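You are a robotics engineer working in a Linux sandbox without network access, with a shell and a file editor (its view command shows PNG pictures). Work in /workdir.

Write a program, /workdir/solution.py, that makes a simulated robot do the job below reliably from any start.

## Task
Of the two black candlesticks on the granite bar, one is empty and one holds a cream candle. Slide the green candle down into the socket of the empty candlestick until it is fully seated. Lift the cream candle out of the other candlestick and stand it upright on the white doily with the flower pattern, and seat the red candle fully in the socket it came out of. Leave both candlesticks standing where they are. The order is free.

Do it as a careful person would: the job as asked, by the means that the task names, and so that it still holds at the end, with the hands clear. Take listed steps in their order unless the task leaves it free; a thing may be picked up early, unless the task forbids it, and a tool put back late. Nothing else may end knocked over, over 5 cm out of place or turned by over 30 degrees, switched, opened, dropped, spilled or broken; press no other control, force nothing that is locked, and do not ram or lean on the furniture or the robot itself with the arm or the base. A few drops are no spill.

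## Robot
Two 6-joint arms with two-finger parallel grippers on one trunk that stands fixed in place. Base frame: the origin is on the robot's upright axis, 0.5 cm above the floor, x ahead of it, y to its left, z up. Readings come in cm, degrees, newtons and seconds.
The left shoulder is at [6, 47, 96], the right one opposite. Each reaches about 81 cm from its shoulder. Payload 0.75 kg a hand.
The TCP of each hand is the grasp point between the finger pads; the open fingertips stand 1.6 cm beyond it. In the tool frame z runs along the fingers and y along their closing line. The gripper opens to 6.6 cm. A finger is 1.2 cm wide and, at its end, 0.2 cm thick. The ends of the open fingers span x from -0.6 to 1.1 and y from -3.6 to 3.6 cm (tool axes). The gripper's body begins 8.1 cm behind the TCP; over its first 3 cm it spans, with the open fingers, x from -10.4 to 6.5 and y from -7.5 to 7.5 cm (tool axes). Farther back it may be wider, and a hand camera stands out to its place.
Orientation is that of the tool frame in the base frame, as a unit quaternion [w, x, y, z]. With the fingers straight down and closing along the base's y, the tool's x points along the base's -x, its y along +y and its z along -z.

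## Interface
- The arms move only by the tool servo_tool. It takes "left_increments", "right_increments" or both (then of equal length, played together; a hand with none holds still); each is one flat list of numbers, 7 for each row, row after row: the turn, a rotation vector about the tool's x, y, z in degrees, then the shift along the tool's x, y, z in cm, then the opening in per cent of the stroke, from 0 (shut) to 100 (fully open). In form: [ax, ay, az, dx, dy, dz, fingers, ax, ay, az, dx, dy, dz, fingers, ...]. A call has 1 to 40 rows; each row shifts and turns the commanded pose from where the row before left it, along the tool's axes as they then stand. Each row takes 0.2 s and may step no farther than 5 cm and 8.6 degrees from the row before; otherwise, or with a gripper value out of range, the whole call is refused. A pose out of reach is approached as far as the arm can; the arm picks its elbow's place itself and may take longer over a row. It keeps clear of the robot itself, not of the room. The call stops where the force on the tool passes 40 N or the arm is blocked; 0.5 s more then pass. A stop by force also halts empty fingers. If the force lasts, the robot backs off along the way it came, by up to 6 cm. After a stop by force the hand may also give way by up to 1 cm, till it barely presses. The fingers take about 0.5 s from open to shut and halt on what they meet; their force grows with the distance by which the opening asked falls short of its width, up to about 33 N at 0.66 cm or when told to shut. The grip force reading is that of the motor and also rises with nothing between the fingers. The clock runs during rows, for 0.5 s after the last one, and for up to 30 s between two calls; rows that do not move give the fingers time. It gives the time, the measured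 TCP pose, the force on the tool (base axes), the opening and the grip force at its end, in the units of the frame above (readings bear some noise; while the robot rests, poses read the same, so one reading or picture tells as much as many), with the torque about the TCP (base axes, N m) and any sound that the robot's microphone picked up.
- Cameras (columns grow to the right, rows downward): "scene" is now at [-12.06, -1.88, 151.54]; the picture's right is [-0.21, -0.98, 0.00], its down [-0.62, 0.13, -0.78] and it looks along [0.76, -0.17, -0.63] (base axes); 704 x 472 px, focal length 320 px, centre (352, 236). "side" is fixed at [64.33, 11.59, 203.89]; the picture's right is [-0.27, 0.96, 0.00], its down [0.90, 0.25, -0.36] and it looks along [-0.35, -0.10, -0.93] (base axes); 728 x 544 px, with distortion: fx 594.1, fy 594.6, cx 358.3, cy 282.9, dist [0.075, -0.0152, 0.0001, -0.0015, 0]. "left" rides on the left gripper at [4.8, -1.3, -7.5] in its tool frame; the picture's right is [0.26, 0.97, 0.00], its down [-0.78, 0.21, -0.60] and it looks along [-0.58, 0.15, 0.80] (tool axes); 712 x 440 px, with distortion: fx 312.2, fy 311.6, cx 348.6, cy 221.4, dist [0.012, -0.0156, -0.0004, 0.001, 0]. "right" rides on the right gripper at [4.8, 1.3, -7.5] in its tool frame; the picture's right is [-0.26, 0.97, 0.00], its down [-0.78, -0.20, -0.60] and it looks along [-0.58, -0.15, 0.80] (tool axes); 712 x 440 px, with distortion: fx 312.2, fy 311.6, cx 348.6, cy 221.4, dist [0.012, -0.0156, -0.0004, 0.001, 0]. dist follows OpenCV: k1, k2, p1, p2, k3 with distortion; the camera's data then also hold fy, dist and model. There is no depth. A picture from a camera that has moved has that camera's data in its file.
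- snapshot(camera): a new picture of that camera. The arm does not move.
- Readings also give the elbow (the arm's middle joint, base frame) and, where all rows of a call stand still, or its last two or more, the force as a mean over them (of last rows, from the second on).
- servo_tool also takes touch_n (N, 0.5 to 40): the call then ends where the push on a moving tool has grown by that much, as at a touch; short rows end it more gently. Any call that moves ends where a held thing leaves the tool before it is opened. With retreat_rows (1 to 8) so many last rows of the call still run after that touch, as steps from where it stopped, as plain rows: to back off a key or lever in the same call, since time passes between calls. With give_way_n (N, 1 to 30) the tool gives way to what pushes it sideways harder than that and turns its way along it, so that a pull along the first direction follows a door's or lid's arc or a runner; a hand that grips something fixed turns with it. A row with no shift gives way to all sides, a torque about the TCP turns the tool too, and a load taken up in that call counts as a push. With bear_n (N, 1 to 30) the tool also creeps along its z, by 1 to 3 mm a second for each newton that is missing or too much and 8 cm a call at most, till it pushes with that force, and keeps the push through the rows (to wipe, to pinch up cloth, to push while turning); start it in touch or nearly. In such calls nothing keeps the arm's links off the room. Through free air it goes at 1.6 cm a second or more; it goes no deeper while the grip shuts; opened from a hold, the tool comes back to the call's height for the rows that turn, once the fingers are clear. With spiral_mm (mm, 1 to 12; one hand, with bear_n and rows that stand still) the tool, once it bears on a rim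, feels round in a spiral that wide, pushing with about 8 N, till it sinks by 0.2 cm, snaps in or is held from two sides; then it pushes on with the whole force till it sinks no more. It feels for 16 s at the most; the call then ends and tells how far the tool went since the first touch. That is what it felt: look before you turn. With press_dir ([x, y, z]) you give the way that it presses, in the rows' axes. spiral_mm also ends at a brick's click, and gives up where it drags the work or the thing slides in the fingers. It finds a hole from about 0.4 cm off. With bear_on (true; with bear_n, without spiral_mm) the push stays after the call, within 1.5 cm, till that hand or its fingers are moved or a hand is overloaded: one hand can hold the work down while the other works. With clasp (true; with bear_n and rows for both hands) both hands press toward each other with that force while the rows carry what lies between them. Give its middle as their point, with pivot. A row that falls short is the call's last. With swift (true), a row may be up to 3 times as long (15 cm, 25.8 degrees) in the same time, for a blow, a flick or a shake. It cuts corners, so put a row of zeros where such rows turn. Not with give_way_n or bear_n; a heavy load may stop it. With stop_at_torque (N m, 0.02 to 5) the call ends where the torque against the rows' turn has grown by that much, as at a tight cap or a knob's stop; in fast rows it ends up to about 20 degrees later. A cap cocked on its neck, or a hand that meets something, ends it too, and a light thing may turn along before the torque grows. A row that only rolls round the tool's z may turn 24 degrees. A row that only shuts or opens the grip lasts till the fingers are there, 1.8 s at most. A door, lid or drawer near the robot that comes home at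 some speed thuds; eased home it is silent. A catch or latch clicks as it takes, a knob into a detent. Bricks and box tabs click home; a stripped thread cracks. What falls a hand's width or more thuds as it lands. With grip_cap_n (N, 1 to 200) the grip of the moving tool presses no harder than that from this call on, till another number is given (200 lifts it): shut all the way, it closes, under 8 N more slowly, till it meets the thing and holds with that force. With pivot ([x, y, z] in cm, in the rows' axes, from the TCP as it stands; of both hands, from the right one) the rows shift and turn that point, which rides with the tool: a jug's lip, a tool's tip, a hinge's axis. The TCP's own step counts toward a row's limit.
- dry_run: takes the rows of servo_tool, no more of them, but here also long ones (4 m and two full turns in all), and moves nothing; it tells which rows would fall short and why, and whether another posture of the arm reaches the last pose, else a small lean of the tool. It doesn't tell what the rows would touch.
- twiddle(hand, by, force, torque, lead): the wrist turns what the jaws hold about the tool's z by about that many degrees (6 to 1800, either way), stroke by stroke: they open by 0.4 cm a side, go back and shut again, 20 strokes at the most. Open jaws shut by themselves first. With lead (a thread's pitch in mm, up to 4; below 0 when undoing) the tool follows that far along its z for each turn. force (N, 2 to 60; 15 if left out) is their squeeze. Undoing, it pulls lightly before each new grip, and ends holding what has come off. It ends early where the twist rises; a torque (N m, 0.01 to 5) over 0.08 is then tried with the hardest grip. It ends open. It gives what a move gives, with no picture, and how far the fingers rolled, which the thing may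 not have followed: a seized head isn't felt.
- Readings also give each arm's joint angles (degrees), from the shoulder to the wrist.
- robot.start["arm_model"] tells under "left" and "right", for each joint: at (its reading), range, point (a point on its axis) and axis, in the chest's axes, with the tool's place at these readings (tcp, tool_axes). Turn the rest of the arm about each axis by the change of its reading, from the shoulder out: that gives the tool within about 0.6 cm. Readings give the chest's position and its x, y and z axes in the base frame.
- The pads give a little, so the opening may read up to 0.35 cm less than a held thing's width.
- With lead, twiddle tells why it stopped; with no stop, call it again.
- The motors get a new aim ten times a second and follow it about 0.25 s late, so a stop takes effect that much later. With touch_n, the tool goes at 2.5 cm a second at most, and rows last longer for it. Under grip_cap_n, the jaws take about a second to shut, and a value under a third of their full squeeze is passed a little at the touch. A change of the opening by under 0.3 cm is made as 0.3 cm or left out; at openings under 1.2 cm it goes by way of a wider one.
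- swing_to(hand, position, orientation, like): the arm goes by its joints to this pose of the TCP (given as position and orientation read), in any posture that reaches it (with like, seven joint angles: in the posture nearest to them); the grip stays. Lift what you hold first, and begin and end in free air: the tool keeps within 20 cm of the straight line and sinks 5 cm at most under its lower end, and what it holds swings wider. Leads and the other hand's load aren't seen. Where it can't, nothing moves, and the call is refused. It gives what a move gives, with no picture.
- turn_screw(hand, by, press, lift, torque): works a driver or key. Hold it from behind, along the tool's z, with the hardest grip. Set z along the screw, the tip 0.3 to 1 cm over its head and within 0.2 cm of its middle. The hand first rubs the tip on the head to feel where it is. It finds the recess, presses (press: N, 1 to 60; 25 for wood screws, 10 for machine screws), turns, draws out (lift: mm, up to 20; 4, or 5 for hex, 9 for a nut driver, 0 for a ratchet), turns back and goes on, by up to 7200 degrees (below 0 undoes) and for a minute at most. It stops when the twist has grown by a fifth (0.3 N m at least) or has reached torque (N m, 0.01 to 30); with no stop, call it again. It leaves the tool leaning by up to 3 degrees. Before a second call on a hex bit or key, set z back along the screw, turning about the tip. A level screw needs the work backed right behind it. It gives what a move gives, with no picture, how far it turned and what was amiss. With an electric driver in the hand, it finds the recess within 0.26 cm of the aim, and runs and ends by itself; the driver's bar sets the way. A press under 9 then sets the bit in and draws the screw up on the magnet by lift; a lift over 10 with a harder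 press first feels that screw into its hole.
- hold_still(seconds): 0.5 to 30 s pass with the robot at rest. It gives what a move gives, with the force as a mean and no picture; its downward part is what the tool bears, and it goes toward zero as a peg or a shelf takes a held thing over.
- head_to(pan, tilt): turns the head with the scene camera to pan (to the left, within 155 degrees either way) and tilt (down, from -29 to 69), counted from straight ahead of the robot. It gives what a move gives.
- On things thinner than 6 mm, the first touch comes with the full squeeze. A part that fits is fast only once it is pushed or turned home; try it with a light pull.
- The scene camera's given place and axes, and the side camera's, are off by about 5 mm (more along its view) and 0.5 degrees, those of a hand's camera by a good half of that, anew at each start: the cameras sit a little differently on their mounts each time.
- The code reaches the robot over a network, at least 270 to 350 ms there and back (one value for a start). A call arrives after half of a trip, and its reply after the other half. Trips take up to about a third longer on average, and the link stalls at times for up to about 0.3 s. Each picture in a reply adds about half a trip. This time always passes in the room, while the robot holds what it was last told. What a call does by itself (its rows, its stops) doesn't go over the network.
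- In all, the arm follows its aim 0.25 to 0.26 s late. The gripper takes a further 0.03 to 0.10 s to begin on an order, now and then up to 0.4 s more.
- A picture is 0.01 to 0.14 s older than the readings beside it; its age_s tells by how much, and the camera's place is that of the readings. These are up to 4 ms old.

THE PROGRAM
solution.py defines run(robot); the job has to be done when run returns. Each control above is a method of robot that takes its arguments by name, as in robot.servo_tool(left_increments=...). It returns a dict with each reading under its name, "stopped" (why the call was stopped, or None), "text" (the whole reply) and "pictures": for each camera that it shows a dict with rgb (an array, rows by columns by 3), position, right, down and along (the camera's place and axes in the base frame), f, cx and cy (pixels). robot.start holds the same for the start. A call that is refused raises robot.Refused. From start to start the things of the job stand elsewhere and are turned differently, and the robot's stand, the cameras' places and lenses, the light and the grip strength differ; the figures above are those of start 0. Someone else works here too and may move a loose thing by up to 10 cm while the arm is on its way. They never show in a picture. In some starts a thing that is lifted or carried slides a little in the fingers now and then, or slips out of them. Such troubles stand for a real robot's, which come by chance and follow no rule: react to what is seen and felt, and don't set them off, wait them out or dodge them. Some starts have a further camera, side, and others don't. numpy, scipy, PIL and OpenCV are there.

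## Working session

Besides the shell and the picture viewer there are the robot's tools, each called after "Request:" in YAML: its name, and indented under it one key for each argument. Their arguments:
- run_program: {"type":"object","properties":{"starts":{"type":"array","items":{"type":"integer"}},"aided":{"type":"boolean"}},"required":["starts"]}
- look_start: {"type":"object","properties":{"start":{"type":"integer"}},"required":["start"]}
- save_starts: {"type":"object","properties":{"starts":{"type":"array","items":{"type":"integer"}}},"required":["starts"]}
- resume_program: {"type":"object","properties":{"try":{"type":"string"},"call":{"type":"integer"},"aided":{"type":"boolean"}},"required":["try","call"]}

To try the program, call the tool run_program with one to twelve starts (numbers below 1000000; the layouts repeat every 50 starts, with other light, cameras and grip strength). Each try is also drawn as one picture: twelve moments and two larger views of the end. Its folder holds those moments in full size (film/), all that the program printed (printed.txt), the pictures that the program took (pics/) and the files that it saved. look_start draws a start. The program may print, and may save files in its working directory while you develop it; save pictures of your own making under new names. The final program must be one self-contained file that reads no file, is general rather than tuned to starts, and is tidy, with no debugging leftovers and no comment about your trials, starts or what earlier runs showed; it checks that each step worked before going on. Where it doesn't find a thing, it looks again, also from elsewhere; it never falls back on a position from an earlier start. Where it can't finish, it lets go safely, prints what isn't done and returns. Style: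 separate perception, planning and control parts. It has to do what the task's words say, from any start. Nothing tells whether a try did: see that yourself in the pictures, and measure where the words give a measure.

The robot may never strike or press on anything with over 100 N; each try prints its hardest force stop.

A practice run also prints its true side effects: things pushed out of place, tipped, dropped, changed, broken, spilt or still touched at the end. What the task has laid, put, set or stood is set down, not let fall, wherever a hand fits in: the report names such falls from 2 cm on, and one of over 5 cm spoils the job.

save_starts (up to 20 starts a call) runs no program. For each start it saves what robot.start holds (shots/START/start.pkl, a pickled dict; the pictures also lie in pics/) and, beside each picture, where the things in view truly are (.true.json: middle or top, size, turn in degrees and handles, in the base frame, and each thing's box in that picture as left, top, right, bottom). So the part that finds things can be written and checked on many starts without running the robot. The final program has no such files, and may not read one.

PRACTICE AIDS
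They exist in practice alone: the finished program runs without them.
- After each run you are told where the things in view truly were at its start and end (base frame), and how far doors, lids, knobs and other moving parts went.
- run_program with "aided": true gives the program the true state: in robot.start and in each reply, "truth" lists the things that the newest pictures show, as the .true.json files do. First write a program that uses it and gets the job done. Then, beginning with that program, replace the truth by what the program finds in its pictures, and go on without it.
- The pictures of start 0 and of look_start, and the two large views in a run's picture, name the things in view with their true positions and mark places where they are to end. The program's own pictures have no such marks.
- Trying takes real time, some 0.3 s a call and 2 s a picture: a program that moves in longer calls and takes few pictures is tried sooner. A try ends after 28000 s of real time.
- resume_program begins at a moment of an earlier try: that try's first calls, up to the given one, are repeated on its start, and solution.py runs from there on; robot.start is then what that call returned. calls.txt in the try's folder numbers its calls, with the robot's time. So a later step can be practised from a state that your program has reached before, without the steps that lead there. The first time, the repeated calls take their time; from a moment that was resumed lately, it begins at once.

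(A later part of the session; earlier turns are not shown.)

```bash
cd /workdir && cat src/b1_view.py
```

```text
# ------------------------------------------------------- perception: pictures

# Turned shapes, as (radius, height) from the foot up.
CANDLE_SHAPE = np.array([(0, 0), (CANDLE_R, 0), (CANDLE_R, CANDLE_H), (0, CANDLE_H)])
STICK_SHAPE = np.array([(0, 0), (4.0, 0), (4.0, 1.0), (1.49, 2.48), (1.96, 4.89), (3.76, 9.97), (3.26, 14.91),
                        (1.2, 17.93), (1.95, 19.43), (0.78, 20.96), (0.78, 23.57), (STICK_R, 24.44),
                        (STICK_R, 24.94), (RING_R, 24.94), (RING_R, RIM_H), (0, RIM_H)])


class Body:
    """A candle or candlestick at a pose in a camera's frame."""

    def __init__(self, name, pose):
        self.shape, self.colour = (CANDLE_SHAPE, name) if name in CANDLES else (STICK_SHAPE, "black")
        self.foot, self.axis = pose.p, pose.R[:, 2]
        self.eye_height = -self.foot @ self.axis
        out = -self.foot - self.eye_height * self.axis
        self.eye_distance, self.toward = np.linalg.norm(out), unit(out)
        self.across = np.cross(self.axis, self.toward)

    def rings(self, arc=np.pi):
        """Points round the shape's circles, up to arc either way from the side that faces the camera."""
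        angle = np.linspace(-arc, arc, 41)[:, None]
        circle = np.cos(angle) * self.toward + np.sin(angle) * self.across
        return self.foot + self.shape[:, 1, None, None] * self.axis + self.shape[:, 0, None, None] * circle

    def solids(self, arc=np.pi):
        rings = self.rings(arc)
        return np.concatenate([rings[1:-2], rings[2:-1]], 1)

    def inside(self, points):
        """Surface points drawn well into the body."""
        height = ((points - self.foot) @ self.axis)[:, None]
        out = points - self.foot - height * self.axis
        out -= unit(out) * 0.7
        return self.foot + np.clip(height, 0.8, self.shape[-1, 1] - 0.8) * self.axis + out

    def contour(self, step):
        """Points where sight lines graze the surface, step radians apart, with tangents and outward directions."""
        far, height = self.eye_distance, self.eye_height
        r, h = self.shape.T
        along = unit(np.diff(self.shape, axis=0))
        normal = np.column_stack([along[:, 1], -along[:, 0]])
        level = normal[:, 0] * r[:-1] - normal[:, 1] * (height - h[:-1])
        sight = np.maximum(np.hypot(far, height - h), 3)
        rows = []
        for i in range(1, len(r) - 1):
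            if along[i - 1] @ normal[i] > 1e-3:
                angle = np.linspace(0, 2 * np.pi, int(2 * np.pi * r[i] / step / sight[i]) + 4, endpoint=False)
                faces = normal[i - 1:i + 1, :1] * far * np.cos(angle) > level[i - 1:i + 1, None]
                outward = normal[i - 1] + normal[i]
                rows += [(r[i], h[i], a, 0, 0, 1, *outward) for a in angle[faces[0] != faces[1]]]
            if abs(level[i]) < normal[i, 0] * far:
                angle = np.arccos(level[i] / (normal[i, 0] * far))
                length = np.hypot(r[i + 1] - r[i], h[i + 1] - h[i])
                count = int(length * far / step / sight[i] ** 2)
                rows += [(*(self.shape[i] + along[i] * length * (k + 0.5) / count), a, *along[i], 0, *normal[i])
                         for k in range(count) for a in (angle, -angle)]
        r, h, angle, t_out, t_up, t_round, n_out, n_up = np.array(rows).reshape(-1, 8).T[..., None]
        out = np.cos(angle) * self.toward + np.sin(angle) * self.across
        return (self.foot + r * out + h * self.axis,
                t_out * out + t_up * self.axis + t_round * np.cross(self.axis, out),
                n_out * out + n_up * self.axis)


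@dataclass
class Fit:
    """The twist that lays a body on its picture, the covariance that is left, and how well it fits (0 to 1)."""
    twist: np.ndarray
    covariance: np.ndarray
    quality: float


class View:
    """A picture, freed of lens distortion and set in a blank margin."""
    MARGIN = 80

    def __init__(self, picture):
        rgb = np.asarray(picture["rgb"], np.float32)
        axes = np.column_stack([picture["right"], picture["down"], picture["along"]])
        self.stated = Pose(np.array(picture["position"], float), Rotation.from_matrix(axes).as_matrix())
        self.focal = np.array([picture["f"], picture.get("fy") or picture["f"]])
        self.centre = np.array([picture["cx"], picture["cy"]]) - 0.5 + self.MARGIN
        self.size = np.array(rgb.shape[1::-1]) + 2 * self.MARGIN
        lens, canvas = (np.vstack([np.column_stack([np.diag(self.focal), self.centre - margin]), UP])
                        for margin in (self.MARGIN, 0))
        dist = np.zeros(5) if picture.get("dist") is None else np.array(picture["dist"], float)
        maps = cv2.initUndistortRectifyMap(lens, dist, None, canvas, self.size.tolist(), cv2.CV_32FC1)
        self.valid = cv2.remap(np.ones(rgb.shape[:2], np.uint8), *maps, cv2.INTER_NEAREST) > 0
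        palest = rgb.min(-1)
        white = np.median(rgb[palest >= np.percentile(palest, 75)], axis=0) + 1
        rgb = cv2.remap(rgb * (white.mean() / white), *maps, cv2.INTER_LINEAR, borderMode=cv2.BORDER_REPLICATE)
        self.white = min(white.mean(), 190)
        self.tone = np.sqrt(cv2.GaussianBlur(rgb, (0, 0), 0.7) + 4)

    @cached_property
    def tints(self):
        """For each colour, how far each pixel has it (0 to 1)."""
        red, green, blue = cv2.split(2 * np.log(self.tone))
        light = self.tone.max(-1) ** 2 / self.white
        chroma = np.maximum(abs(green - red), abs(green - blue))
        return {"green": ramp(green - red, 0.2, 0.45) * ramp(green - blue, 0.15, 0.35) * ramp(light, 0.15, 0.3),
                "red": ramp(red - green, 0.15, 0.5) * ramp(green - blue, 0.15, 0.03) * ramp(light, 0.12, 0.24),
                "cream": ramp(chroma, 0.4, 0.22) * ramp(light, 0.25, 0.45),
                "black": ramp(light, 0.7, 0.25)}

    @cached_property
    def edges(self):
        """How distinct an edge runs across each of eight directions: sharp maps and widened ones."""
        gx, gy = (cv2.Sobel(self.tone, cv2.CV_32F, *order, scale=1 / 8) for order in ((1, 0), (0, 1)))
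        xx, xy, yy = (np.einsum("ijk,ijk->ij", a, b) for a, b in ((gx, gx), (gx, gy), (gy, gy)))
        angles = np.arange(8, dtype=np.float32) * np.pi / 8
        slopes = [np.sqrt(abs(xx * c * c + 2 * xy * c * s + yy * s * s))
                  for c, s in zip(np.cos(angles), np.sin(angles))]
        excess = [np.maximum(slopes[k] - slopes[k - 4], 0) ** 2 for k in range(8)]
        return [np.array([cv2.GaussianBlur(cv2.dilate(e / (e + 0.2), np.ones((width, width))), (0, 0), width / 3)
                          for e in excess]) for width in (3, 7)]

    def project(self, points):
        return self.centre + self.focal * points[..., :2] / np.maximum(points[..., 2:], 0.3)

    def index(self, pixels):
        nearest = np.clip(np.round(pixels), 0, self.size - 1).astype(int)
        return nearest[..., 1], nearest[..., 0]

    def paint(self, image, solids, value):
        """Fills in convex solids, each given by its corners."""
        for corners in solids:
            if corners[:, 2].max() > 1:
                pixels = np.round(4 * np.clip(self.project(corners), -8000, 8000)).astype(np.int32)
                cv2.fillConvexPoly(image, cv2.convexHull(pixels), float(value), shift=2)
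        return image

    def outline(self, body, clear=None):
        """Points, pixels and outward normals of a body's silhouette, within the mask clear if given."""
        points, tangents, outward = body.contour(2.5 / self.focal[0])
        pixels = self.project(points)
        plane = np.cross(points, tangents)
        normals = unit(plane[:, :2] * np.sign((plane * outward).sum(-1, keepdims=True)))
        silhouette = self.paint(np.zeros(self.valid.shape, np.uint8), body.solids(), 1)
        keep = (silhouette[self.index(pixels + 2.5 * normals)] == 0) & (points[:, 2] > 2)
        keep &= ((pixels > 0) & (pixels < self.size)).all(-1)
        if clear is not None:
            keep &= clear[self.index(pixels)]
        return points[keep], pixels[keep], normals[keep]

    def likeness(self, body, clear, twists, pivot):
        """A rough measure of how well the body fits after each of many twists."""
        points, _, normals = self.outline(body)
        if len(points) < 8:
            return np.zeros(len(twists))
        stride = 1 + len(points) // 90
        points, normals = points[::stride], normals[::stride]
        near = int(np.linalg.norm(points.mean(0)) < 40)
        turns = np.swapaxes(rotation(twists[:, 3:]), 1, 2)
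        pixels, core = (self.project((p - pivot) @ turns + pivot + twists[:, None, :3])
                        for p in (points, body.inside(points)))
        rim, core = self.index(pixels), self.index(core)
        direction = np.round(np.arctan2(normals[:, 1], normals[:, 0]) * 8 / np.pi).astype(int) % 8
        edges = self.edges[near][(direction, *rim)]
        if body.colour == "black":
            inner, outer = (self.tone[..., 1][self.index(pixels + way * (2 + 3 * near) * normals)] for way in (-1, 1))
            edges *= 0.5 + 0.5 * np.tanh(2 * (outer - inner))
        edge = (edges * clear[rim]).sum(1) / (clear[rim].sum(1) + 0.1 * len(points))
        return edge * self.colour_fit(body, clear, core)

    def colour_fit(self, body, clear, at):
        return ramp((self.tints[body.colour][at] * clear[at]).sum(-1) / np.maximum(clear[at].sum(-1), 1), 0.2, 0.75)

    def nearest_edges(self, pixels, normals, reach):
        """For each outline pixel, the offset along its normal to the likeliest edge, and how distinct that is."""
        offsets = np.arange(-np.ceil(2 * reach) - 2, np.ceil(2 * reach) + 2.1, 0.5)
        lines = pixels[:, None] + offsets[:, None] * normals[:, None]
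        run = normals[:, None, ::-1] * [1, -1]
        strips = [cv2.remap(self.tone, np.float32(lines + k * run), None, cv2.INTER_LINEAR) for k in (-1, 0, 1)]
        tones = sum(strips) / 3
        askew = np.linalg.norm(strips[2] - strips[0], axis=-1)[:, 2:-2] / 2
        slope = np.maximum(np.linalg.norm(tones[:, 3:-1] - tones[:, 1:-3], axis=-1) - askew, 0)
        steep = np.linalg.norm(tones[:, 2:] ** 2 - tones[:, :-2] ** 2, axis=-1)
        before, here, after = steep[:, :-2], steep[:, 1:-1], steep[:, 2:]
        distinct = ((here >= before) & (here > after)) * slope ** 2 / (slope ** 2 + 0.08 + askew ** 2)
        best = (distinct * slope ** 0.25 * np.exp(-0.5 * (offsets[2:-2] / reach) ** 2)).argmax(1)
        pick = np.arange(len(best)), best
        bend = np.minimum(before[pick] - 2 * here[pick] + after[pick], -1e-6)
        fine = np.clip(0.25 * (before[pick] - after[pick]) / bend, -0.25, 0.25)
        inner, outer = (tones[pick[0], np.clip(best + k, 0, len(offsets) - 1)].mean(-1) for k in (-2, 6))
        glare = 0.48 * (outer - inner) / (outer + inner)
        return offsets[2:-2][best] + fine + glare, distinct[pick]

    def refine(self, body_at, clear, twist, pivot, prior):
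        """Draws a twisted body's outline onto the nearest edges, by robust least squares."""
        stiffness = np.linalg.inv(prior)
        for reach in (5, 3.5, 2.5, 1.8, 1.4, 1.2)[2 * int(np.linalg.norm(pivot) > 40):]:
            body = body_at(twist)
            points, pixels, normals = self.outline(body, clear)
            if len(points) < 6:
                return Fit(twist, prior, 0.0)
            offsets, distinct = self.nearest_edges(pixels, normals, reach)
            slant = -(normals * (pixels - self.centre)).sum(1)
            by_shift = np.column_stack([normals * self.focal, slant]) / points[:, 2:]
            J = np.column_stack([by_shift, np.cross(points - pivot - twist[:3], by_shift)])
            step = np.zeros(6)
            for _ in range(4):
                weighted = J.T * 0.5 * distinct / (1 + (2 * (offsets - J @ step) / reach) ** 2) ** 2
                covariance = np.linalg.inv(weighted @ J + stiffness)
                step = covariance @ (weighted @ offsets - stiffness @ twist)
            twist = twist + step
        on_edge = (distinct * np.exp(-0.5 * ((offsets - J @ step) / 0.6) ** 2)).sum()
        by_chance = 0.2 * (np.linalg.slogdet(prior)[1] - np.linalg.slogdet(covariance)[1])
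        core = self.index(self.project(body.inside(points)))
        return Fit(twist, covariance, (on_edge - by_chance) / (len(points) + 4) * self.colour_fit(body, clear, core))

    def fit(self, body_at, clear, pivot, prior):
        """The best fit of a body whose twist about the pivot has the covariance prior."""
        random = np.random.default_rng(0)
        scale = np.linalg.cholesky(prior).T
        best = np.zeros((1, 6))
        for width, count in ((1.3, 3000), (0.3, 40)):
            draws = (best + width * random.standard_normal((count, len(best), 6))).reshape(-1, 6)
            merit = self.likeness(body_at(np.zeros(6)), clear, draws @ scale, pivot)
            best = draws[np.argsort(-merit * np.exp(-0.004 * (draws ** 2).sum(1)))[:40]]
        starts = [np.zeros(6)]
        for twist in best @ scale:
            apart = self.project(pivot + np.array(starts)[:, :3]) - self.project(pivot + twist[:3])
            if len(starts) < 4 and np.linalg.norm(apart, axis=1).min() > 1.5:
                starts.append(twist)
        return max((self.refine(body_at, clear, twist, pivot, prior) for twist in starts), key=lambda f: f.quality)
```

```bash
cd /workdir && cat src/b2_world.py
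```

```text
# ---------------------------------------------------------- perception: world

def spread(cm, degrees):
    """Standard deviations of a twist."""
    return np.r_[np.broadcast_to(cm, 3), np.radians(np.broadcast_to(degrees, 3))]


class Belief:
    """A tree of frames with six unknown errors each, all in one Gaussian. A hand's errors are its joints'."""

    def __init__(self, names, links):
        self.slots = {name: slice(6 * i, 6 * i + 6) for i, name in enumerate((*links, *names))}
        self.x = np.zeros(6 * len(self.slots))
        self.P = np.zeros((len(self.x), len(self.x)))
        self.links, self.joints, self.mounts = links, {}, {}

    def __contains__(self, name):
        return name in self.mounts

    def parent(self, name):
        return self.mounts[name][0] if name in self else None

    def mount(self, name, parent, pose, deviations):
        slot = self.slots[name]
        self.mounts[name] = (parent, pose)
        self.x[slot] = self.P[slot] = self.P[:, slot] = 0
        self.loosen(name, deviations)

    def loosen(self, name, deviations):
        self.P[self.slots[name], self.slots[name]] += np.diag(deviations ** 2)

    def forget(self, name):
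        self.mounts.pop(name, None)
        for child in [child for child in self.mounts if self.parent(child) == name]:
            self.forget(child)

    def saved(self):
        return self.x.copy(), self.P.copy(), dict(self.mounts)

    def restore(self, saved):
        self.x, self.P, self.mounts = saved[0].copy(), saved[1].copy(), dict(saved[2])

    def pose(self, name, x=None):
        """A frame's pose in the base frame."""
        error = (self.x if x is None else x)[self.slots[name]]
        if name in self.links:
            return self.links[name].pose(self.joints[name] + error)
        parent, mount = self.mounts[name]
        local = mount @ Pose(error[:3], rotation(error[3:]))
        return self.pose(parent, x) @ local if parent else local

    def relative(self, frame, name, x=None):
        return self.pose(frame, x).inverse() @ self.pose(name, x)

    def sensitivity(self, frame, name, pivot):
        """How the twist of name within frame depends on the errors."""
        G = np.zeros((6, len(self.x)))
        now = self.relative(frame, name)
        for node in (frame, name):
            while node:
                for i in range(len(self.x))[self.slots[node]]:
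                    nudged = self.x + 1e-5 * (np.arange(len(self.x)) == i)
                    G[:, i] = now.twist_to(self.relative(frame, name, nudged), pivot) / 1e-5
                node = self.parent(node)
        return G


@dataclass
class Shot:
    """A view, the frame of its camera, and the mask of what the robot doesn't hide in it."""
    eye: str
    view: View
    free: np.ndarray


class World(Belief):
    """Where the things, the hands and the cameras are, as the pictures tell."""
    SEEN = 0.32
    FINGER = np.array([(1.3, -0.1, 1.9), (-0.8, -0.1, 1.9), (1.3, 0.6, 1.9), (2.6, -0.1, -4.3), (3.2, -0.1, -5.6),
                       (-2.2, -0.1, -6.5), (2.6, 2.2, -4.3), (3.2, 2.2, -5.6), (-2.2, 2.2, -6.5), (2, 0, -7.5)])

    def __init__(self, links):
        eyes = [camera + " camera" for camera in ("scene", "side", *SIDES)]
        super().__init__(("bar", "doily", *eyes, *STICKS, *CANDLES), links)
        self.openings = {}
        self.mount("bar", None, Pose.upright(0, 0, 87), spread((0, 0, 2.5), 0))
        for side in links:
            self.loosen(side, np.radians([1.4, 1.0, 1.2, 3.0, 2.5, 3.0]))

    def things(self):
        return [name for name in (*STICKS, *CANDLES) if name in self]

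    def missing(self):
        return [name for name in (*STICKS, *CANDLES, "doily") if name not in self]

    def note_arm(self, side, joints, opening):
        travel = min(np.abs(joints - self.joints.get(side, joints)).max(), 1.0)
        self.loosen(side, np.radians([0.1, 0.15, 0.15, 0.3, 0.3, 0.3]) * np.sqrt(travel))
        self.joints[side], self.openings[side] = joints, opening

    def rest(self, name, support, place, cm):
        """Notes that a thing stands on the bar or in a candlestick, within cm of a place."""
        x, y, _ = place - self.pose(support).p
        if support in STICKS:
            self.mount(name, support, Pose.upright(x, y, SEAT_H), spread(cm, 3))
        else:
            self.mount(name, support, Pose.upright(x, y, 0), spread((cm, cm, 0.05), 0.1))

    def hold(self, name, side):
        self.mount(name, side, self.relative(side, name), spread(0.3, 3))

    def unsettle(self, name):
        """Allows for a thing having been nudged."""
        self.loosen(name, spread((1.5, 1.5, 0), 0) if self.parent(name) == "bar" else spread(0.8, 10))

    def shot(self, camera, picture):
        view, eye = View(picture), camera + " camera"
        if camera in SIDES:
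            if eye not in self:
                mount = self.links[camera].pose(self.joints[camera]).inverse() @ view.stated
                self.mount(eye, camera, mount, spread((0.15, 0.15, 0.25), 0.25))
        elif eye not in self or not np.allclose(self.mounts[eye][1].R, view.stated.R, atol=2e-3):
            self.mount(eye, None, view.stated, spread((0.3, 0.3, 0.5), 0.35))
        hidden = np.zeros(view.valid.shape, np.uint8)
        to_eye = self.pose(eye).inverse()
        ball = unit(np.random.default_rng(0).standard_normal((60, 3)))
        for side, link in self.links.items():
            tool = self.pose(side)
            if side == camera:
                finger = self.FINGER + [0, self.openings[side] / 2, 0]
                solids = tool.apply(np.array([finger, finger * [1, -1, 1]]))
            else:
                solids = link.bulk(tool.p, tool.R)[:, None] + (link.radii[:, None, None] + 1.2) * ball
            view.paint(hidden, to_eye.apply(solids), 1)
        return Shot(eye, view, view.valid & (hidden == 0))

    def depth(self, shot, name, place):
        """The order in which things hide each other: by level distance, a raised candle before its candlestick."""
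        raised = name in CANDLES and place[2] > self.pose("bar").p[2] + SEAT_H - 1
        return np.linalg.norm((place - self.pose(shot.eye).p)[:2]) - 2.0 * raised

    def depth_map(self, shot, without):
        layers = []
        for name in self.things():
            if name != without:
                body, depth = Body(name, self.relative(shot.eye, name)), self.depth(shot, name, self.pose(name).p)
                layers.append((depth, body.solids()))
                if name in STICKS:
                    layers.append((depth - RING_R, body.solids(np.pi / 2)[-1:]))
        depths = np.full(shot.free.shape, 1e3, np.float32)
        for depth, solids in sorted(layers, key=lambda layer: -layer[0]):
            shot.view.paint(depths, solids, depth)
        return cv2.erode(np.where(shot.free, depths, np.float32(-1e3)), np.ones((5, 5)))

    def match(self, shot, name):
        """Fits a thing near where it is believed to be and learns from it. Gives the quality; None if hidden."""
        view = shot.view
        clear = self.depth_map(shot, name) > self.depth(shot, name, self.pose(name).p)
        body = Body(name, self.relative(shot.eye, name))
        points = view.outline(body, clear)[0]
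        if len(points) < 12 or len(points) * 2.5 * np.median(points[:, 2]) / view.focal[0] < 4.0:
            return None
        pivot = points.mean(0)
        G = self.sensitivity(shot.eye, name, pivot)
        noise = np.diag(spread(0.015 + 0.0004 * np.linalg.norm(pivot), 0.2) ** 2)
        noise[:3, :3] += 0.005 ** 2 * np.outer(pivot, pivot)
        prior = G @ self.P @ G.T + noise
        stiffness = np.linalg.inv(prior)
        gain = self.P @ G.T @ stiffness

        def body_at(twist):
            pose = self.relative(shot.eye, name, self.x + gain @ twist)
            return Body(name, pose.twisted(noise @ stiffness @ twist, pivot))

        fit = view.fit(body_at, clear, pivot, prior)
        if fit.quality >= self.SEEN:
            self.x = self.x + gain @ fit.twist
            self.P = self.P - gain @ (prior - fit.covariance) @ gain.T
            self.P = (self.P + self.P.T) / 2
        return fit.quality

    def has_room(self, name, places):
        others = [other for other in self.things() if other != name]
        return np.all([np.linalg.norm(places - self.pose(other).p, axis=-1) > 4.5 for other in others], axis=0)

    def choose(self, shots, name, guesses):
        """Tries each guess, a function that mounts the thing, and keeps the one that the shots bear out best."""
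        before = self.saved()
        best = (0.0, before)
        for guess in guesses:
            self.restore(before)
            guess()
            qualities = [self.match(shot, name) for shot in shots]
            support = sum(max(quality - self.SEEN, -0.03) for quality in qualities if quality is not None)
            if support > best[0] and self.has_room(name, self.pose(name).p):
                best = (support, self.saved())
        self.restore(best[1])
        return best[0] > 0

    def prominence(self, shots, name):
        return sum(len(shot.view.outline(Body(name, self.relative(shot.eye, name)), shot.free)[0]) for shot in shots)

    def track(self, shots, need=()):
        """Follows the known things into new shots, and names those that were seen."""
        seen = []
        for name in sorted(self.things(), key=lambda name: -self.prominence(shots, name)):
            if self.parent(name) in SIDES:
                self.loosen(name, spread(0.1, 1.5))
            qualities = [quality for quality in (self.match(shot, name) for shot in shots) if quality is not None]
            if max(qualities, default=0) >= self.SEEN:
                seen.append(name)
            elif name in need:
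                if self.choose(shots, name, [partial(self.unsettle, name)]):
                    seen.append(name)
                elif self.parent(name) == "bar" and self.find(shots, name):
                    seen.append(name)
        return seen

    def candidates(self, shot, name, count=3):
        """The places on the bar where a thing looks likeliest to stand."""
        to_eye, depths = self.pose(shot.eye).inverse(), self.depth_map(shot, name)
        tile = np.mgrid[-5:5:0.5, -5:5:0.5, 0:1].reshape(3, -1).T
        twists = np.column_stack([tile @ to_eye.R.T, 0 * tile])
        places, merits = [], []
        for middle in np.mgrid[20:91:10, -45:46:10, 0:1].reshape(3, -1).T + self.pose("bar").p:
            body = Body(name, to_eye @ Pose.upright(*middle))
            places.append(middle + tile)
            merits.append(shot.view.likeness(body, depths > self.depth(shot, name, middle), twists, body.foot))
        places, merits = np.concatenate(places), np.concatenate(merits)
        merits *= self.has_room(name, places)
        found = []
        while len(found) < count and merits.max() > 0.12:
            found.append(places[merits.argmax()])
            merits[np.linalg.norm(places - found[-1], axis=1) < 3] = 0
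        return found

    def find(self, shots, name):
        """Searches the whole bar for a thing."""
        guesses = [partial(self.rest, name, "bar", place, 1.5)
                   for shot in shots for place in self.candidates(shot, name)]
        return self.choose(shots, name, guesses)

    def socket_tint(self, shots, stick, colour):
        """The share of a socket's mouth that shows a colour; None if it is hidden."""
        mouth = np.mgrid[-1.5:1.6, -1.5:1.6, 0:1].reshape(3, -1).T + (RIM_H + 0.3) * UP
        tints = []
        for shot in shots:
            at = shot.view.index(shot.view.project(self.relative(shot.eye, stick).apply(mouth)))
            clear = self.depth_map(shot, stick)[at] > self.depth(shot, stick, self.pose(stick).p) - RING_R
            tints += list(shot.view.tints[colour][at][clear])
        return np.mean(tints) if len(tints) >= 6 else None

    def find_in_socket(self, shots, name):
        for stick in STICKS:
            if stick in self and (self.socket_tint(shots, stick, name) or 0) > 0.8:
                self.rest(name, stick, self.pose(stick).p, 0.2)
                return True
        return False

    def find_doily(self, shots):
        """Finds the doily as a white border with dark stone around it. Its x points away from the robot."""
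        grid = np.moveaxis(np.mgrid[0:120, -70:70, 0:1][..., 0], 0, -1) + self.pose("bar").p
        light, weight = np.zeros((2, *grid.shape[:2]), np.float32)
        for shot in shots:
            at = shot.view.index(shot.view.project(self.pose(shot.eye).inverse().apply(grid)))
            clear = self.depth_map(shot, None)[at] > 999
            light += clear * ramp(shot.view.tone[at].min(-1) ** 2 / shot.view.white, 0.3, 0.95)
            weight += clear
        offsets = np.moveaxis(np.mgrid[-27:28, -27:28, 0:1][..., 0], 0, -1)
        best = (0.5, None)
        for yaw in np.radians(np.arange(0, 180, 2)):
            inset = (DOILY_HALF - abs(offsets @ rotation(yaw * UP))[..., :2]).min(-1)
            border, around = (cv2.filter2D(light, -1, band) / (cv2.filter2D(weight, -1, band) + 20)
                              for band in (np.float32(abs(inset - 2.5) < 2.5), np.float32(abs(inset + 1.5) < 1.5)))
            at = np.unravel_index((border - around).argmax(), border.shape)
            if (border - around)[at] > best[0]:
                backward = grid[at] @ rotation(yaw * UP)[:, 0] < 0
                best = ((border - around)[at], Pose(grid[at] * [1, 1, 0], rotation((yaw + np.pi * backward) * UP)))
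        if best[1] is not None:
            self.mount("doily", "bar", best[1], spread(0, 0))

    def survey(self, shots):
        """Looks for all that is missing."""
        for name in ("green", *STICKS, "red"):
            if name not in self:
                self.find(shots, name)
            if "cream" not in self:
                self.find_in_socket(shots, "cream")
        if "doily" not in self:
            self.find_doily(shots)
```

```bash
cd /workdir && cat src/c_plan.py
```

```text
# ------------------------------------------------------------------- planning

GRIP_H, STAND_OFF, LIFT = 3.9, 9.0, 4.0
PITCHES = np.radians(np.arange(22, 75, 4))
BEST_PITCH = np.radians(46)
HEADINGS = np.radians(np.arange(-90, 91, 6))


def barrier(value, least, ample):
    """No cost from ample on, 1 at least, and steeply more below that."""
    short = np.maximum(ample - value, 0) / (ample - least)
    return short ** 2 + 30 * np.maximum(short - 1, 0)


def strain(link, p, R):
    """A cost that grows near full stretch, the joints' ends and singular postures."""
    joints, wrist, _ = link.solve(p, R)
    q, reach = np.degrees(joints), wrist - link.shoulder
    margins = [(link.upper + link.fore - np.linalg.norm(reach, axis=-1), 1.0, 4.0),
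               (np.linalg.norm(reach[..., :2], axis=-1), 7, 15), (81 - q[..., 1], 3, 10), (166 - q[..., 2], 8, 20),
               (175 - abs(q[..., 3]), 30, 80), (q[..., 4], 10, 26), (122 - q[..., 4], 4, 10),
               (175 - abs(q[..., 5]), 20, 60)]
    return sum(barrier(*margin) for margin in margins)


class Room:
    """What an arm has to keep clear of."""
    STICK_BULK = [(4.2, 0, 2.0), (2.5, 2, 7), (3.9, 7, 17), (2.2, 17, 24), (STICK_R, 24, SEAT_H),
                  (RING_R, SEAT_H, RIM_H)]

    def __init__(self, world, without=()):
        self.bar = world.pose("bar").p[2]
        self.doily = world.pose("doily") if "doily" in world else None
        self.posts = []
        for name in world.things():
            pose = world.pose(name)
            if name in without:
                continue
            if name in STICKS:
                self.posts += [(*pose.p[:2], r, self.bar + low, self.bar + high) for r, low, high in self.STICK_BULK]
            else:
                x, y, z = pose.apply(CANDLE_H / 2 * UP)
                self.posts.append((x, y, CANDLE_R + np.hypot(*pose.R[:2, 2]), z - CANDLE_H / 2, z + CANDLE_H / 2 + 0.5))

    def gap(self, centres, radii):
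        """The least distance between a set of spheres and the things."""
        gap = np.full(centres.shape[:-2], np.inf)
        for x, y, r, low, high in self.posts:
            side = np.hypot(centres[..., 0] - x, centres[..., 1] - y) - r
            over = np.maximum(centres[..., 2] - high, low - centres[..., 2])
            away = np.hypot(np.maximum(side, 0), np.maximum(over, 0)) + np.minimum(np.maximum(side, over), 0)
            gap = np.minimum(gap, (away - radii).min(-1))
        return gap

    def cost(self, centres, radii, ample, over_bar):
        """Cost of nearness to the things, to the bar, and to the bottles and the fridge beyond the doily."""
        total = 2 * barrier(self.gap(centres, radii), 1.0, ample)
        total += barrier((centres[..., 2] - radii).min(-1) - self.bar, *over_bar)
        if self.doily:
            beyond = (centres - self.doily.p) @ self.doily.R[:, 0] + radii
            total += barrier(DOILY_HALF[0] + 2.0 - beyond.max(-1), 1.0, 7.0)
        return total


@dataclass
class Transfer:
    """How one hand takes a candle to a goal: the tool's axes at both ends."""
    cost: float
    side: str
    take: np.ndarray
    put: np.ndarray
    goal: np.ndarray


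def socket_viewpoint(link, seat, R):
    """A place for the TCP beside a socket, from where the held candle doesn't hide it."""
    return seat - R @ [-1.5, 9.2 * link.inward, 12.5]


def station_costs(link, room, foot, socket=False):
    """Costs and tool axes, by pitch and heading, of handling a candle that stands at foot."""
    reach = foot - link.shoulder
    R = tool_axes(np.arctan2(reach[1], reach[0]) + HEADINGS[None, :], PITCHES[:, None])
    back = -R[..., 2]
    places = [foot + GRIP_H * UP + shift
              for shift in (0 * back, 0.5 * STAND_OFF * back, STAND_OFF * back, 0 * back + LIFT * UP)]
    if socket:
        viewpoint = socket_viewpoint(link, foot, R)
        places += [(places[-1] + viewpoint) / 2 + UP, viewpoint]
    p = np.array(places)
    cost = strain(link, p, R) + room.cost(link.bulk(p, R), link.radii, 5.0, (0.8, 2.0))
    return cost.max(0) + 0.15 * HEADINGS ** 2, R


def plan_transfer(world, colour, goals, target):
    """The best way to bring a candle to one of the goals, given as (place, extra cost), on the target."""
    options = []
    for side, link in world.links.items():
        take, take_axes = station_costs(link, Room(world, (colour, world.parent(colour))), world.pose(colour).p)
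        for goal, extra in goals:
            put, put_axes = station_costs(link, Room(world, (colour, target)), goal, target in STICKS)
            total = take.min(1) + put.min(1) + 1.5 * (PITCHES - BEST_PITCH) ** 2 + extra
            i = total.argmin()
            options.append(Transfer(total[i], side, take_axes[i, take[i].argmin()], put_axes[i, put[i].argmin()], goal))
    return min(options, key=lambda option: option.cost)


def goals_on(world, target):
    """A candlestick's seat, or places well inside the doily with its middle preferred."""
    if target in STICKS:
        return [(world.pose(target).apply(SEAT_H * UP), 0.0)]
    return [(world.pose("doily").apply(np.array([x, y, 0.1])), 0.01 * (x * x + y * y))
            for x in (-8, -4, 0, 4) for y in (-6, -3, 0, 3, 6)]


def vantages(link):
    """Tool poses high over the bar's edge, from where the hand's camera overlooks it."""
    return [Pose(np.array([x, -link.inward * y, 126.0]), tool_axes(link.inward * np.radians(heading), np.radians(pitch)))
            for x, y, heading, pitch in ((27, 38, 50, 70), (26, 20, 35, 76), (40, 22, 70, 76))]


def plan_route(link, room, start, end, loaded):
    """A clear way between two tool poses, as (risk, poses), by a cross-entropy search over three via points."""
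    def coordinates(pose):
        heading = np.arctan2(-pose.R[0, 1], pose.R[1, 1])
        ahead = np.array([np.cos(heading), np.sin(heading), 0])
        return np.r_[pose.p, heading, np.arctan2(-pose.R[2, 2], pose.R[:, 2] @ ahead)]

    def ways_through(vias):
        knots = np.concatenate([np.broadcast_to(first, (len(vias), 1, 5)), vias,
                                np.broadcast_to(last, (len(vias), 1, 5))], 1)
        share = np.linspace(0, 1, 8)[1:, None]
        way = knots[:, :-1, None] + share * np.diff(knots, axis=1)[:, :, None]
        legs = np.linalg.norm(np.diff(knots, axis=1) * [1, 1, 1, 20, 20], axis=-1)
        return way.reshape(len(vias), -1, 5), legs

    def hazard(way):
        p, R = way[..., :3], tool_axes(way[..., 3], way[..., 4])
        centres, radii = link.bulk(p, R), link.radii
        if loaded:
            centres = np.concatenate([centres, (p + (CANDLE_H / 2 - GRIP_H) * UP)[..., None, :]], -2)
            radii = np.r_[radii, 3.3]
        return strain(link, p, R) + room.cost(centres, radii, 7.0, (1.0, 3.0))

    first, last = coordinates(start), coordinates(end)
    line = first + np.array([0.25, 0.5, 0.75])[:, None] * (last - first)
    home = np.r_[unit((link.shoulder - line[1, :3]) * [1, 1, 0]), 0, 0]
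    high = line.copy()
    high[:, 2] = room.bar + 40
    random = np.random.default_rng(0)
    best = (np.inf, None, None)
    for mean in (line, line + 12 * home, high + 5 * home):
        width = np.tile([6, 6, 6, 0.25, 0.0 if loaded else 0.2], (3, 1))
        for _ in range(10):
            vias = mean + width * random.standard_normal((60, 3, 5))
            vias[0] = mean
            way, legs = ways_through(vias)
            risk = hazard(way)
            cost = risk.max(1) + 2 * risk.mean(1) + 0.01 * legs.sum(1) + 0.0004 * (legs ** 2).sum(1)
            order = cost.argsort()
            if cost[order[0]] < best[0]:
                best = (cost[order[0]], risk[order[0]].max(), way[order[0]])
            mean, width = vias[order[:8]].mean(0), 0.5 * width + 0.5 * vias[order[:8]].std(0)
    return best[1], [Pose(w[:3], tool_axes(w[3], w[4])) for w in best[2][1:-2]] + [end]
```

```bash
cd /workdir && cat src/d_control.py && cat src/z_dev.py && cat dev/build.sh
```

```text
# -------------------------------------------------------------------- control

class Setback(Exception):
    """A step didn't go as planned."""


def tool_reading(reply, side):
    w, x, y, z = reply[side + "_orientation"]
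    return Pose(np.array(reply[side + "_position"], float), Rotation.from_quat([x, y, z, w]).as_matrix())


class Arm:
    """Moves one hand to true poses. Each joint's command leads it by the slack that friction leaves."""

    def __init__(self, robot, world, side):
        self.robot, self.world, self.side, self.link = robot, world, side, world.links[side]
        self.command = tool_reading(robot.start, side)
        self.bias, self.ways = np.zeros(6), np.zeros(6)
        self.fingers = 100.0
        self.note(robot.start)

    @property
    def pose(self):
        return self.world.pose(self.side)

    @property
    def holding(self):
        return self.fingers == 0 and self.world.openings[self.side] > 4.0

    def note(self, reply):
        for side, link in self.world.links.items():
            self.world.note_arm(side, link.joints(tool_reading(reply, side)), reply[side + "_grip_width"])

    def send(self, aims):
        rows, held = [], self.holding
        for aim in aims:
            for step in self.command.steps_to(aim, 4.5, 8.0):
                change, self.command = self.command.inverse() @ step, step
                rows.append([*np.degrees(rotation_vector(change.R)), *change.p, self.fingers])
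        for first in range(0, len(rows), 40):
            reply = self.robot.servo_tool(**{self.side + "_increments": np.ravel(rows[first:first + 40]).tolist()})
            self.note(reply)
            if reply["stopped"]:
                self.command = tool_reading(reply, self.side)
                self.bias -= self.lead(self.pose)
                raise Setback(reply["stopped"])
        if held and not self.holding:
            raise Setback("the candle left the fingers")

    def lead(self, pose):
        reach = np.linalg.norm((pose.p - self.link.shoulder)[:2])
        slack = np.array([0.06, 0.021 * reach, 0.38, 0.2, 0.13, 0.1])
        return self.bias + np.radians(self.ways * slack - [0, 0.021 * reach, 0, 0, 0, 0])

    def aim(self, before, joints):
        """The command that takes the true joints from one set of angles on to another."""
        self.ways = np.where(abs(joints - before) > np.radians(0.04), np.sign(joints - before), self.ways)
        offsets = self.world.x[self.world.slots[self.side]]
        return self.link.pose(joints - offsets + self.lead(self.link.pose(joints)))

    def move(self, poses, cm=2.0, learn=0.7):
        """Goes through poses by straight lines, cm a row, and learns from what it falls short."""
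        steps = [self.pose]
        for pose in poses:
            steps += steps[-1].steps_to(pose, cm, 2.5 * cm)
        joints = [self.link.joints(step) for step in steps]
        aims = [self.aim(before, after) for before, after in zip(joints, joints[1:])]
        self.send(aims + aims[-1:])
        self.bias += learn * np.clip(joints[-1] - self.link.joints(self.pose), -0.03, 0.03)

    def trim(self, point, shift):
        """Shifts a point of the tool a little on the level, by the joints that have little friction."""
        joints, easy = self.link.joints(self.pose), np.eye(6)[[0, 3, 4]]
        levers = [(self.link.pose(joints + 1e-3 * turn).apply(point) - self.pose.apply(point)) / 1e-3 for turn in easy]
        rows = np.vstack([np.transpose(levers) * [[1], [1], [0.2]], 2.0 * np.eye(3)])
        turns = np.linalg.lstsq(rows, np.r_[shift * [1, 1, 0.2], 0, 0, 0], rcond=None)[0] @ easy
        lead = self.lead(self.pose)
        self.aim(joints, joints + turns)
        self.send([self.link.pose(self.link.joints(self.command) + turns + self.lead(self.pose) - lead)] * 2)

    def bring(self, point, place, within, cm=0.6):
        """Brings a point of the tool to a place without turning the tool, and corrects what is left."""
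        for _ in range(7):
            shift = place - self.pose.apply(point)
            if abs(shift[2]) > 0.3 or np.linalg.norm(shift[:2]) > 0.5:
                self.move([self.pose.shifted(shift)], cm)
            elif np.linalg.norm(shift[:2]) > within:
                self.trim(point, shift)
            else:
                return
        if np.linalg.norm(place - self.pose.apply(point)) > 0.7:
            raise Setback("the hand doesn't get to its place")

    def touch_down(self, most):
        """Sinks in short steps until the hand stops following, then takes the push off again."""
        start = self.pose
        for depth in np.arange(0.4, most + 0.4, 0.4):
            self.move([start.shifted(-depth * UP)], 0.25, learn=0)
            if self.pose.p[2] > start.p[2] - depth + 0.3:
                return
        raise Setback("nothing bears the candle")

    def grip(self, shut):
        self.fingers = 0.0 if shut else 100.0
        self.send([self.command] * 3)


class Job:
    """Carries out the steps and checks each of them."""

    def __init__(self, robot):
        self.robot = robot
        self.world = World({side: Linkage(side, robot.start) for side in SIDES})
        self.arms = {side: Arm(robot, self.world, side) for side in SIDES}
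        self.room_cameras = [camera for camera in ("scene", "side") if camera in robot.start["pictures"]]
        self.targets = {}

    def shoot(self, *cameras):
        return [self.world.shot(camera, self.robot.snapshot(camera=camera)["pictures"][camera]) for camera in cameras]

    def look(self, *cameras, need=()):
        """Updates the world from new pictures, which have to show the things named in need."""
        seen = self.world.track(self.shoot(*cameras), need)
        for name in need:
            if name not in seen:
                raise Setback(f"{name}: not seen where it should be")
        return seen

    def survey(self):
        """Finds all that is missing, from more and more viewpoints."""
        world = self.world
        shots = self.shoot(*self.room_cameras)
        world.survey(shots)
        for k in range(3):
            for arm in self.arms.values():
                if world.missing():
                    self.travel(arm, vantages(arm.link)[k])
                    shots = self.shoot(arm.side, *self.room_cameras)
                    world.track(shots)
                    world.survey(shots)
                    self.park(arm)

    def travel(self, arm, end, short=0.0):
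        """Goes by a clear way toward a pose, and halts short of it by that many cm."""
        carried = [name for name in CANDLES if self.world.parent(name) == arm.side]
        risk, poses = plan_route(arm.link, Room(self.world, carried), arm.pose, end, bool(carried))
        near = [np.linalg.norm(pose.p - end.p) <= short for pose in poses]
        arm.move(poses[:near.index(True) + 1])

    def park(self, arm):
        rest = vantages(arm.link)[0]
        if np.linalg.norm(arm.pose.p - rest.p) > 16:
            self.travel(arm, rest)

    def pick(self, colour, plan):
        world, arm = self.world, self.arms[plan.side]
        planned = world.pose(colour).p

        def grasp(back):
            if np.linalg.norm(world.pose(colour).p - planned) > 2.5:
                raise Setback(f"the {colour} candle has been moved")
            return Pose(world.pose(colour).apply(GRIP_H * UP) - back * plan.take[:, 2], plan.take)

        if np.linalg.norm(arm.pose.p - grasp(STAND_OFF).p) > 15:
            self.travel(arm, grasp(STAND_OFF), short=11)
            self.look(arm.side, "scene")
        self.travel(arm, grasp(STAND_OFF))
        self.look(arm.side, need=[colour])
        way_out = arm.pose
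        try:
            arm.move([grasp(4.5)], 1.0)
            self.look(arm.side, need=[colour])
            arm.bring(TCP, grasp(4.0).p, 0.2)
            arm.bring(TCP, grasp(-0.2).p, 0.3)
            self.look(arm.side)
            arm.bring(TCP, grasp(-0.2).p, 0.2)
            arm.grip(True)
            if not arm.holding:
                raise Setback(f"the fingers missed the {colour} candle")
        except Setback:
            arm.grip(False)
            arm.move([way_out], 1.0)
            raise
        world.hold(colour, arm.side)
        start = arm.pose
        for height in (0.7, 2.0, LIFT):
            arm.move([start.shifted(height * UP)], 0.5)
        self.look(arm.side, need=[colour])

    def put(self, colour, plan, target):
        world, arm = self.world, self.arms[plan.side]

        def goal():
            return world.pose(target).apply(SEAT_H * UP) if target in STICKS else plan.goal

        def over(height):
            held = world.relative(arm.side, colour)
            R = rotation(turn_between(plan.put @ held.R[:, 2], UP)) @ plan.put
            return Pose(goal() + height * UP - R @ held.p, R)

        def lower(height, within):
            arm.bring(world.relative(arm.side, colour).p, goal() + height * UP, within)

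        if target in STICKS:
            self.travel(arm, Pose(socket_viewpoint(arm.link, goal(), plan.put), plan.put))
            self.look(arm.side, need=[colour, target])
            arm.move([Pose(np.maximum(arm.pose.p, over(LIFT).p - [np.inf, np.inf, 0]), arm.pose.R), over(LIFT)], 1.2)
            self.look(arm.side, need=[colour])
            arm.move([over(2.6)], 0.5)
            for _ in range(4):
                lower(2.0, 0.1)
                self.look(arm.side, need=[colour])
                if np.linalg.norm((world.pose(colour).p - goal())[:2]) < 0.15:
                    break
            arm.move([arm.pose.shifted(goal() + 0.7 * UP - world.pose(colour).p)], 0.25, learn=0)
            arm.touch_down(2.0)
            self.look(arm.side)
        else:
            self.travel(arm, over(LIFT))
            self.look(arm.side, "scene", need=[colour])
            arm.move([over(2.5)], 0.6)
            lower(1.4, 0.5)
            arm.touch_down(3.5)
        arm.grip(False)
        world.rest(colour, target if target in STICKS else "bar", world.pose(colour).p, 0.4)
        arm.move([arm.pose.shifted(-STAND_OFF * arm.pose.R[:, 2])], 0.8)
        self.look(arm.side, need=[colour])

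    def run(self):
        world = self.world
        world.survey([world.shot(camera, self.robot.start["pictures"][camera]) for camera in self.room_cameras])
        if world.missing():
            self.survey()
        full = world.parent("cream")
        self.targets = {"green": STICKS[1 - STICKS.index(full)], "cream": "doily", "red": full}
        for colour, target in self.targets.items():
          for attempt in range(3):
            if colour not in world:
                break
            plan = plan_transfer(world, colour, goals_on(world, target), target)
            try:
                for arm in self.arms.values():
                    if arm.side != plan.side:
                        self.park(arm)
                self.pick(colour, plan)
                self.put(colour, plan, target)
                break
            except Setback as setback:
                print(setback)
                arm = self.arms[plan.side]
                if arm.holding:
                    return
                if arm.fingers == 0:
                    world.forget(colour)
                    self.robot.hold_still(seconds=3)
                    self.look(arm.side, *self.room_cameras)
                    self.park(arm)
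                    arm.grip(False)
                    world.survey(self.shoot(arm.side, *self.room_cameras))
        for arm in self.arms.values():
            self.park(arm)


def run(robot):
    Job(robot).run()


# ---- development wrapper
_run = run
def run(robot):
    import pickle, traceback, time, builtins
    np.set_printoptions(precision=2, suppress=True, linewidth=200)
    log = []; out = open('dev.txt', 'w'); S = dict(truth=robot.start.get('truth'), n=0, calls=0, clock=0)
    def say(*a): builtins.print(*a, file=out, flush=True)
    def loud(*a): say('##', *a); builtins.print('[%d]' % S['calls'], *a)
    globals()['print'] = loud
    def slim(r):
        r = dict(r); r.pop('text', None)
        r['pictures'] = {c: {k: v for k, v in p.items() if k != 'rgb'} for c, p in (r.get('pictures') or {}).items()}
        if 'truth' in r: r['truth'] = [t for t in r['truth'] if 'magnet' not in t['name']]
        return r
    class Spy:
        Refused = robot.Refused
        start = robot.start if not NOSIDE else {**robot.start, 'pictures': {c: p for c, p in robot.start['pictures'].items() if c != 'side'}}
        def __getattr__(self, name):
            def call(**k):
                r = getattr(robot, name)(**k); S['calls'] += 1
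                log.append((name, k, slim(r))); S['truth'] = r.get('truth'); S['clock'] = r.get('clock', S['clock'])
                extra = [l for l in r.get('text', '').split('\n') if 'heard' in l.lower()]
                if extra: loud('SOUND', extra)
                for h in SIDES:
                    if h + '_wrist_force' in r: S[h] = np.linalg.norm(r[h + '_wrist_force'])
                return r
            return call
    def wrap(owner, name, after):
        f = owner[name] if isinstance(owner, dict) else getattr(owner, name)
        def g(*a, **k):
            r = f(*a, **k); after(r, *a, **k); return r
        owner.__setitem__(name, g) if isinstance(owner, dict) else setattr(owner, name, g)
    Q = []
    wrap(World, 'match', lambda q, w, shot, name: q is not None and Q.append('%s/%s %.2f' % (name[:2], shot.eye[:2], q)))
    def tracked(seen, w, shots, *a, **k):
        say('LOOK %d call %d t=%.0f' % (S['n'], S['calls'], S['clock']), ', '.join(Q[:24])); Q.clear()
        if S['truth']:
            e = []
            for n in w.things():
                P = w.pose(n); p = P.apply((SEAT_H if n in STICKS else 2.75) * UP)
                T = [t for t in S['truth'] if t['name'] == ('candlestick socket' if n in STICKS else 'votive candle')]
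                if not T: continue
                t = min(T, key=lambda t: np.linalg.norm(t.get('top', t.get('centre')) - p))
                e.append('%s%s' % (n[:2], p - t.get('top', t.get('centre'))) + (' tilt %.0f/%d' % (np.degrees(np.arccos(min(1, P.R[2, 2]))), t['tilt']) if n in CANDLES and (w.parent(n) != 'bar' or t['tilt']) else ''))
            say('     err', ' '.join(e), [(t['centre'], t['tilt']) for t in S['truth'] if t['name'] == 'votive candle'] if w.missing() else '')
        for n in CANDLES:
            if w.parent(n) in SIDES:
                r = w.relative(n, w.parent(n)); say('     held', r.p, 'pitch %.1f roll %.1f' % tuple(np.degrees(np.arcsin(-r.R[2, :0:-1]))), [w.relative(s, n).p - SEAT_H * UP for s in STICKS if s in w and np.linalg.norm(w.relative(s, n).p[:2]) < 3])
            elif w.parent(n) in STICKS and n in (seen or ()): say('     seated', n, w.relative(w.parent(n), n).p - SEAT_H * UP)
        for sh in shots:
            v = sh.view; im = np.uint8((v.tone * 15.9).clip(0, 255))[:, :, ::-1].copy(); im[~sh.free, 0] = 150
            for n in w.things():
                for p in v.outline(Body(n, w.relative(sh.eye, n)), w.depth_map(sh, n) > w.depth(sh, n, w.pose(n).p))[1]:
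                    cv2.circle(im, tuple(np.round(p * 4).astype(int).tolist()), 4, (0, 255, 255) if seen is None or n in seen else (0, 0, 255), -1, shift=2)
            im = im[v.MARGIN:-v.MARGIN, v.MARGIN:-v.MARGIN]
            cv2.imwrite('o%03d_%s.jpg' % (S['n'], sh.eye[:2]), im[::-1, ::-1] if sh.eye[0] in 'lr' else im)
        log.append(('state', S['n'], (w.x.copy(), w.P.astype(float), {n: (m[0], m[1].p, m[1].R) for n, m in w.mounts.items()}, dict(w.joints), dict(w.openings)))); S['n'] += 1
    wrap(World, 'track', tracked); wrap(World, 'survey', tracked)
    wrap(Arm, 'move', lambda r, a, poses, *x, **k: say('   move', S['calls'], a.side[0], len(poses), 'to', poses[-1].p.round(1), 'off', a.pose.p - poses[-1].p, ''.join('-0+'[int(b) + 1] for b in a.ways), 'F%.0f' % S[a.side]))
    wrap(Arm, 'trim', lambda r, a, point, shift: say('   trim', S['calls'], shift))
    wrap(Arm, 'grip', lambda r, a, shut: say('   grip', shut, a.world.openings[a.side]))
    hp = lambda R: np.degrees([np.arctan2(-R[0, 1], R[1, 1]), np.arctan2(-R[2, 2], -R[2, 0])]).round()
    wrap(globals(), 'plan_transfer', lambda p, w, c, *a, **k: say('PLAN', c, p.side, 'cost %.2f' % p.cost, hp(p.take), hp(p.put), p.goal))
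    wrap(globals(), 'plan_route', lambda r, *a, **k: say('   route risk %.2f' % r[0]))
    log.append(('start', {}, slim(robot.start)))
    t0 = time.process_time()
    try:
        _run(Spy())
    except Exception:
        loud(traceback.format_exc())
        raise
    finally:
        loud('end t=%.0f cpu=%.0f' % (S['clock'], time.process_time() - t0))
        pickle.dump(log, open('log.pkl', 'wb'))
cd /workdir; cat src/a_head.py src/b1_view.py src/b2_world.py src/c_plan.py src/d_control.py > solution.py
if [ "$1" != final ]; then cat src/z_dev.py >> solution.py; echo "NOSIDE = ${1:-0}" >> solution.py; fi
python3 -c "import solution"; rm -rf __pycache__; wc -l solution.py
```

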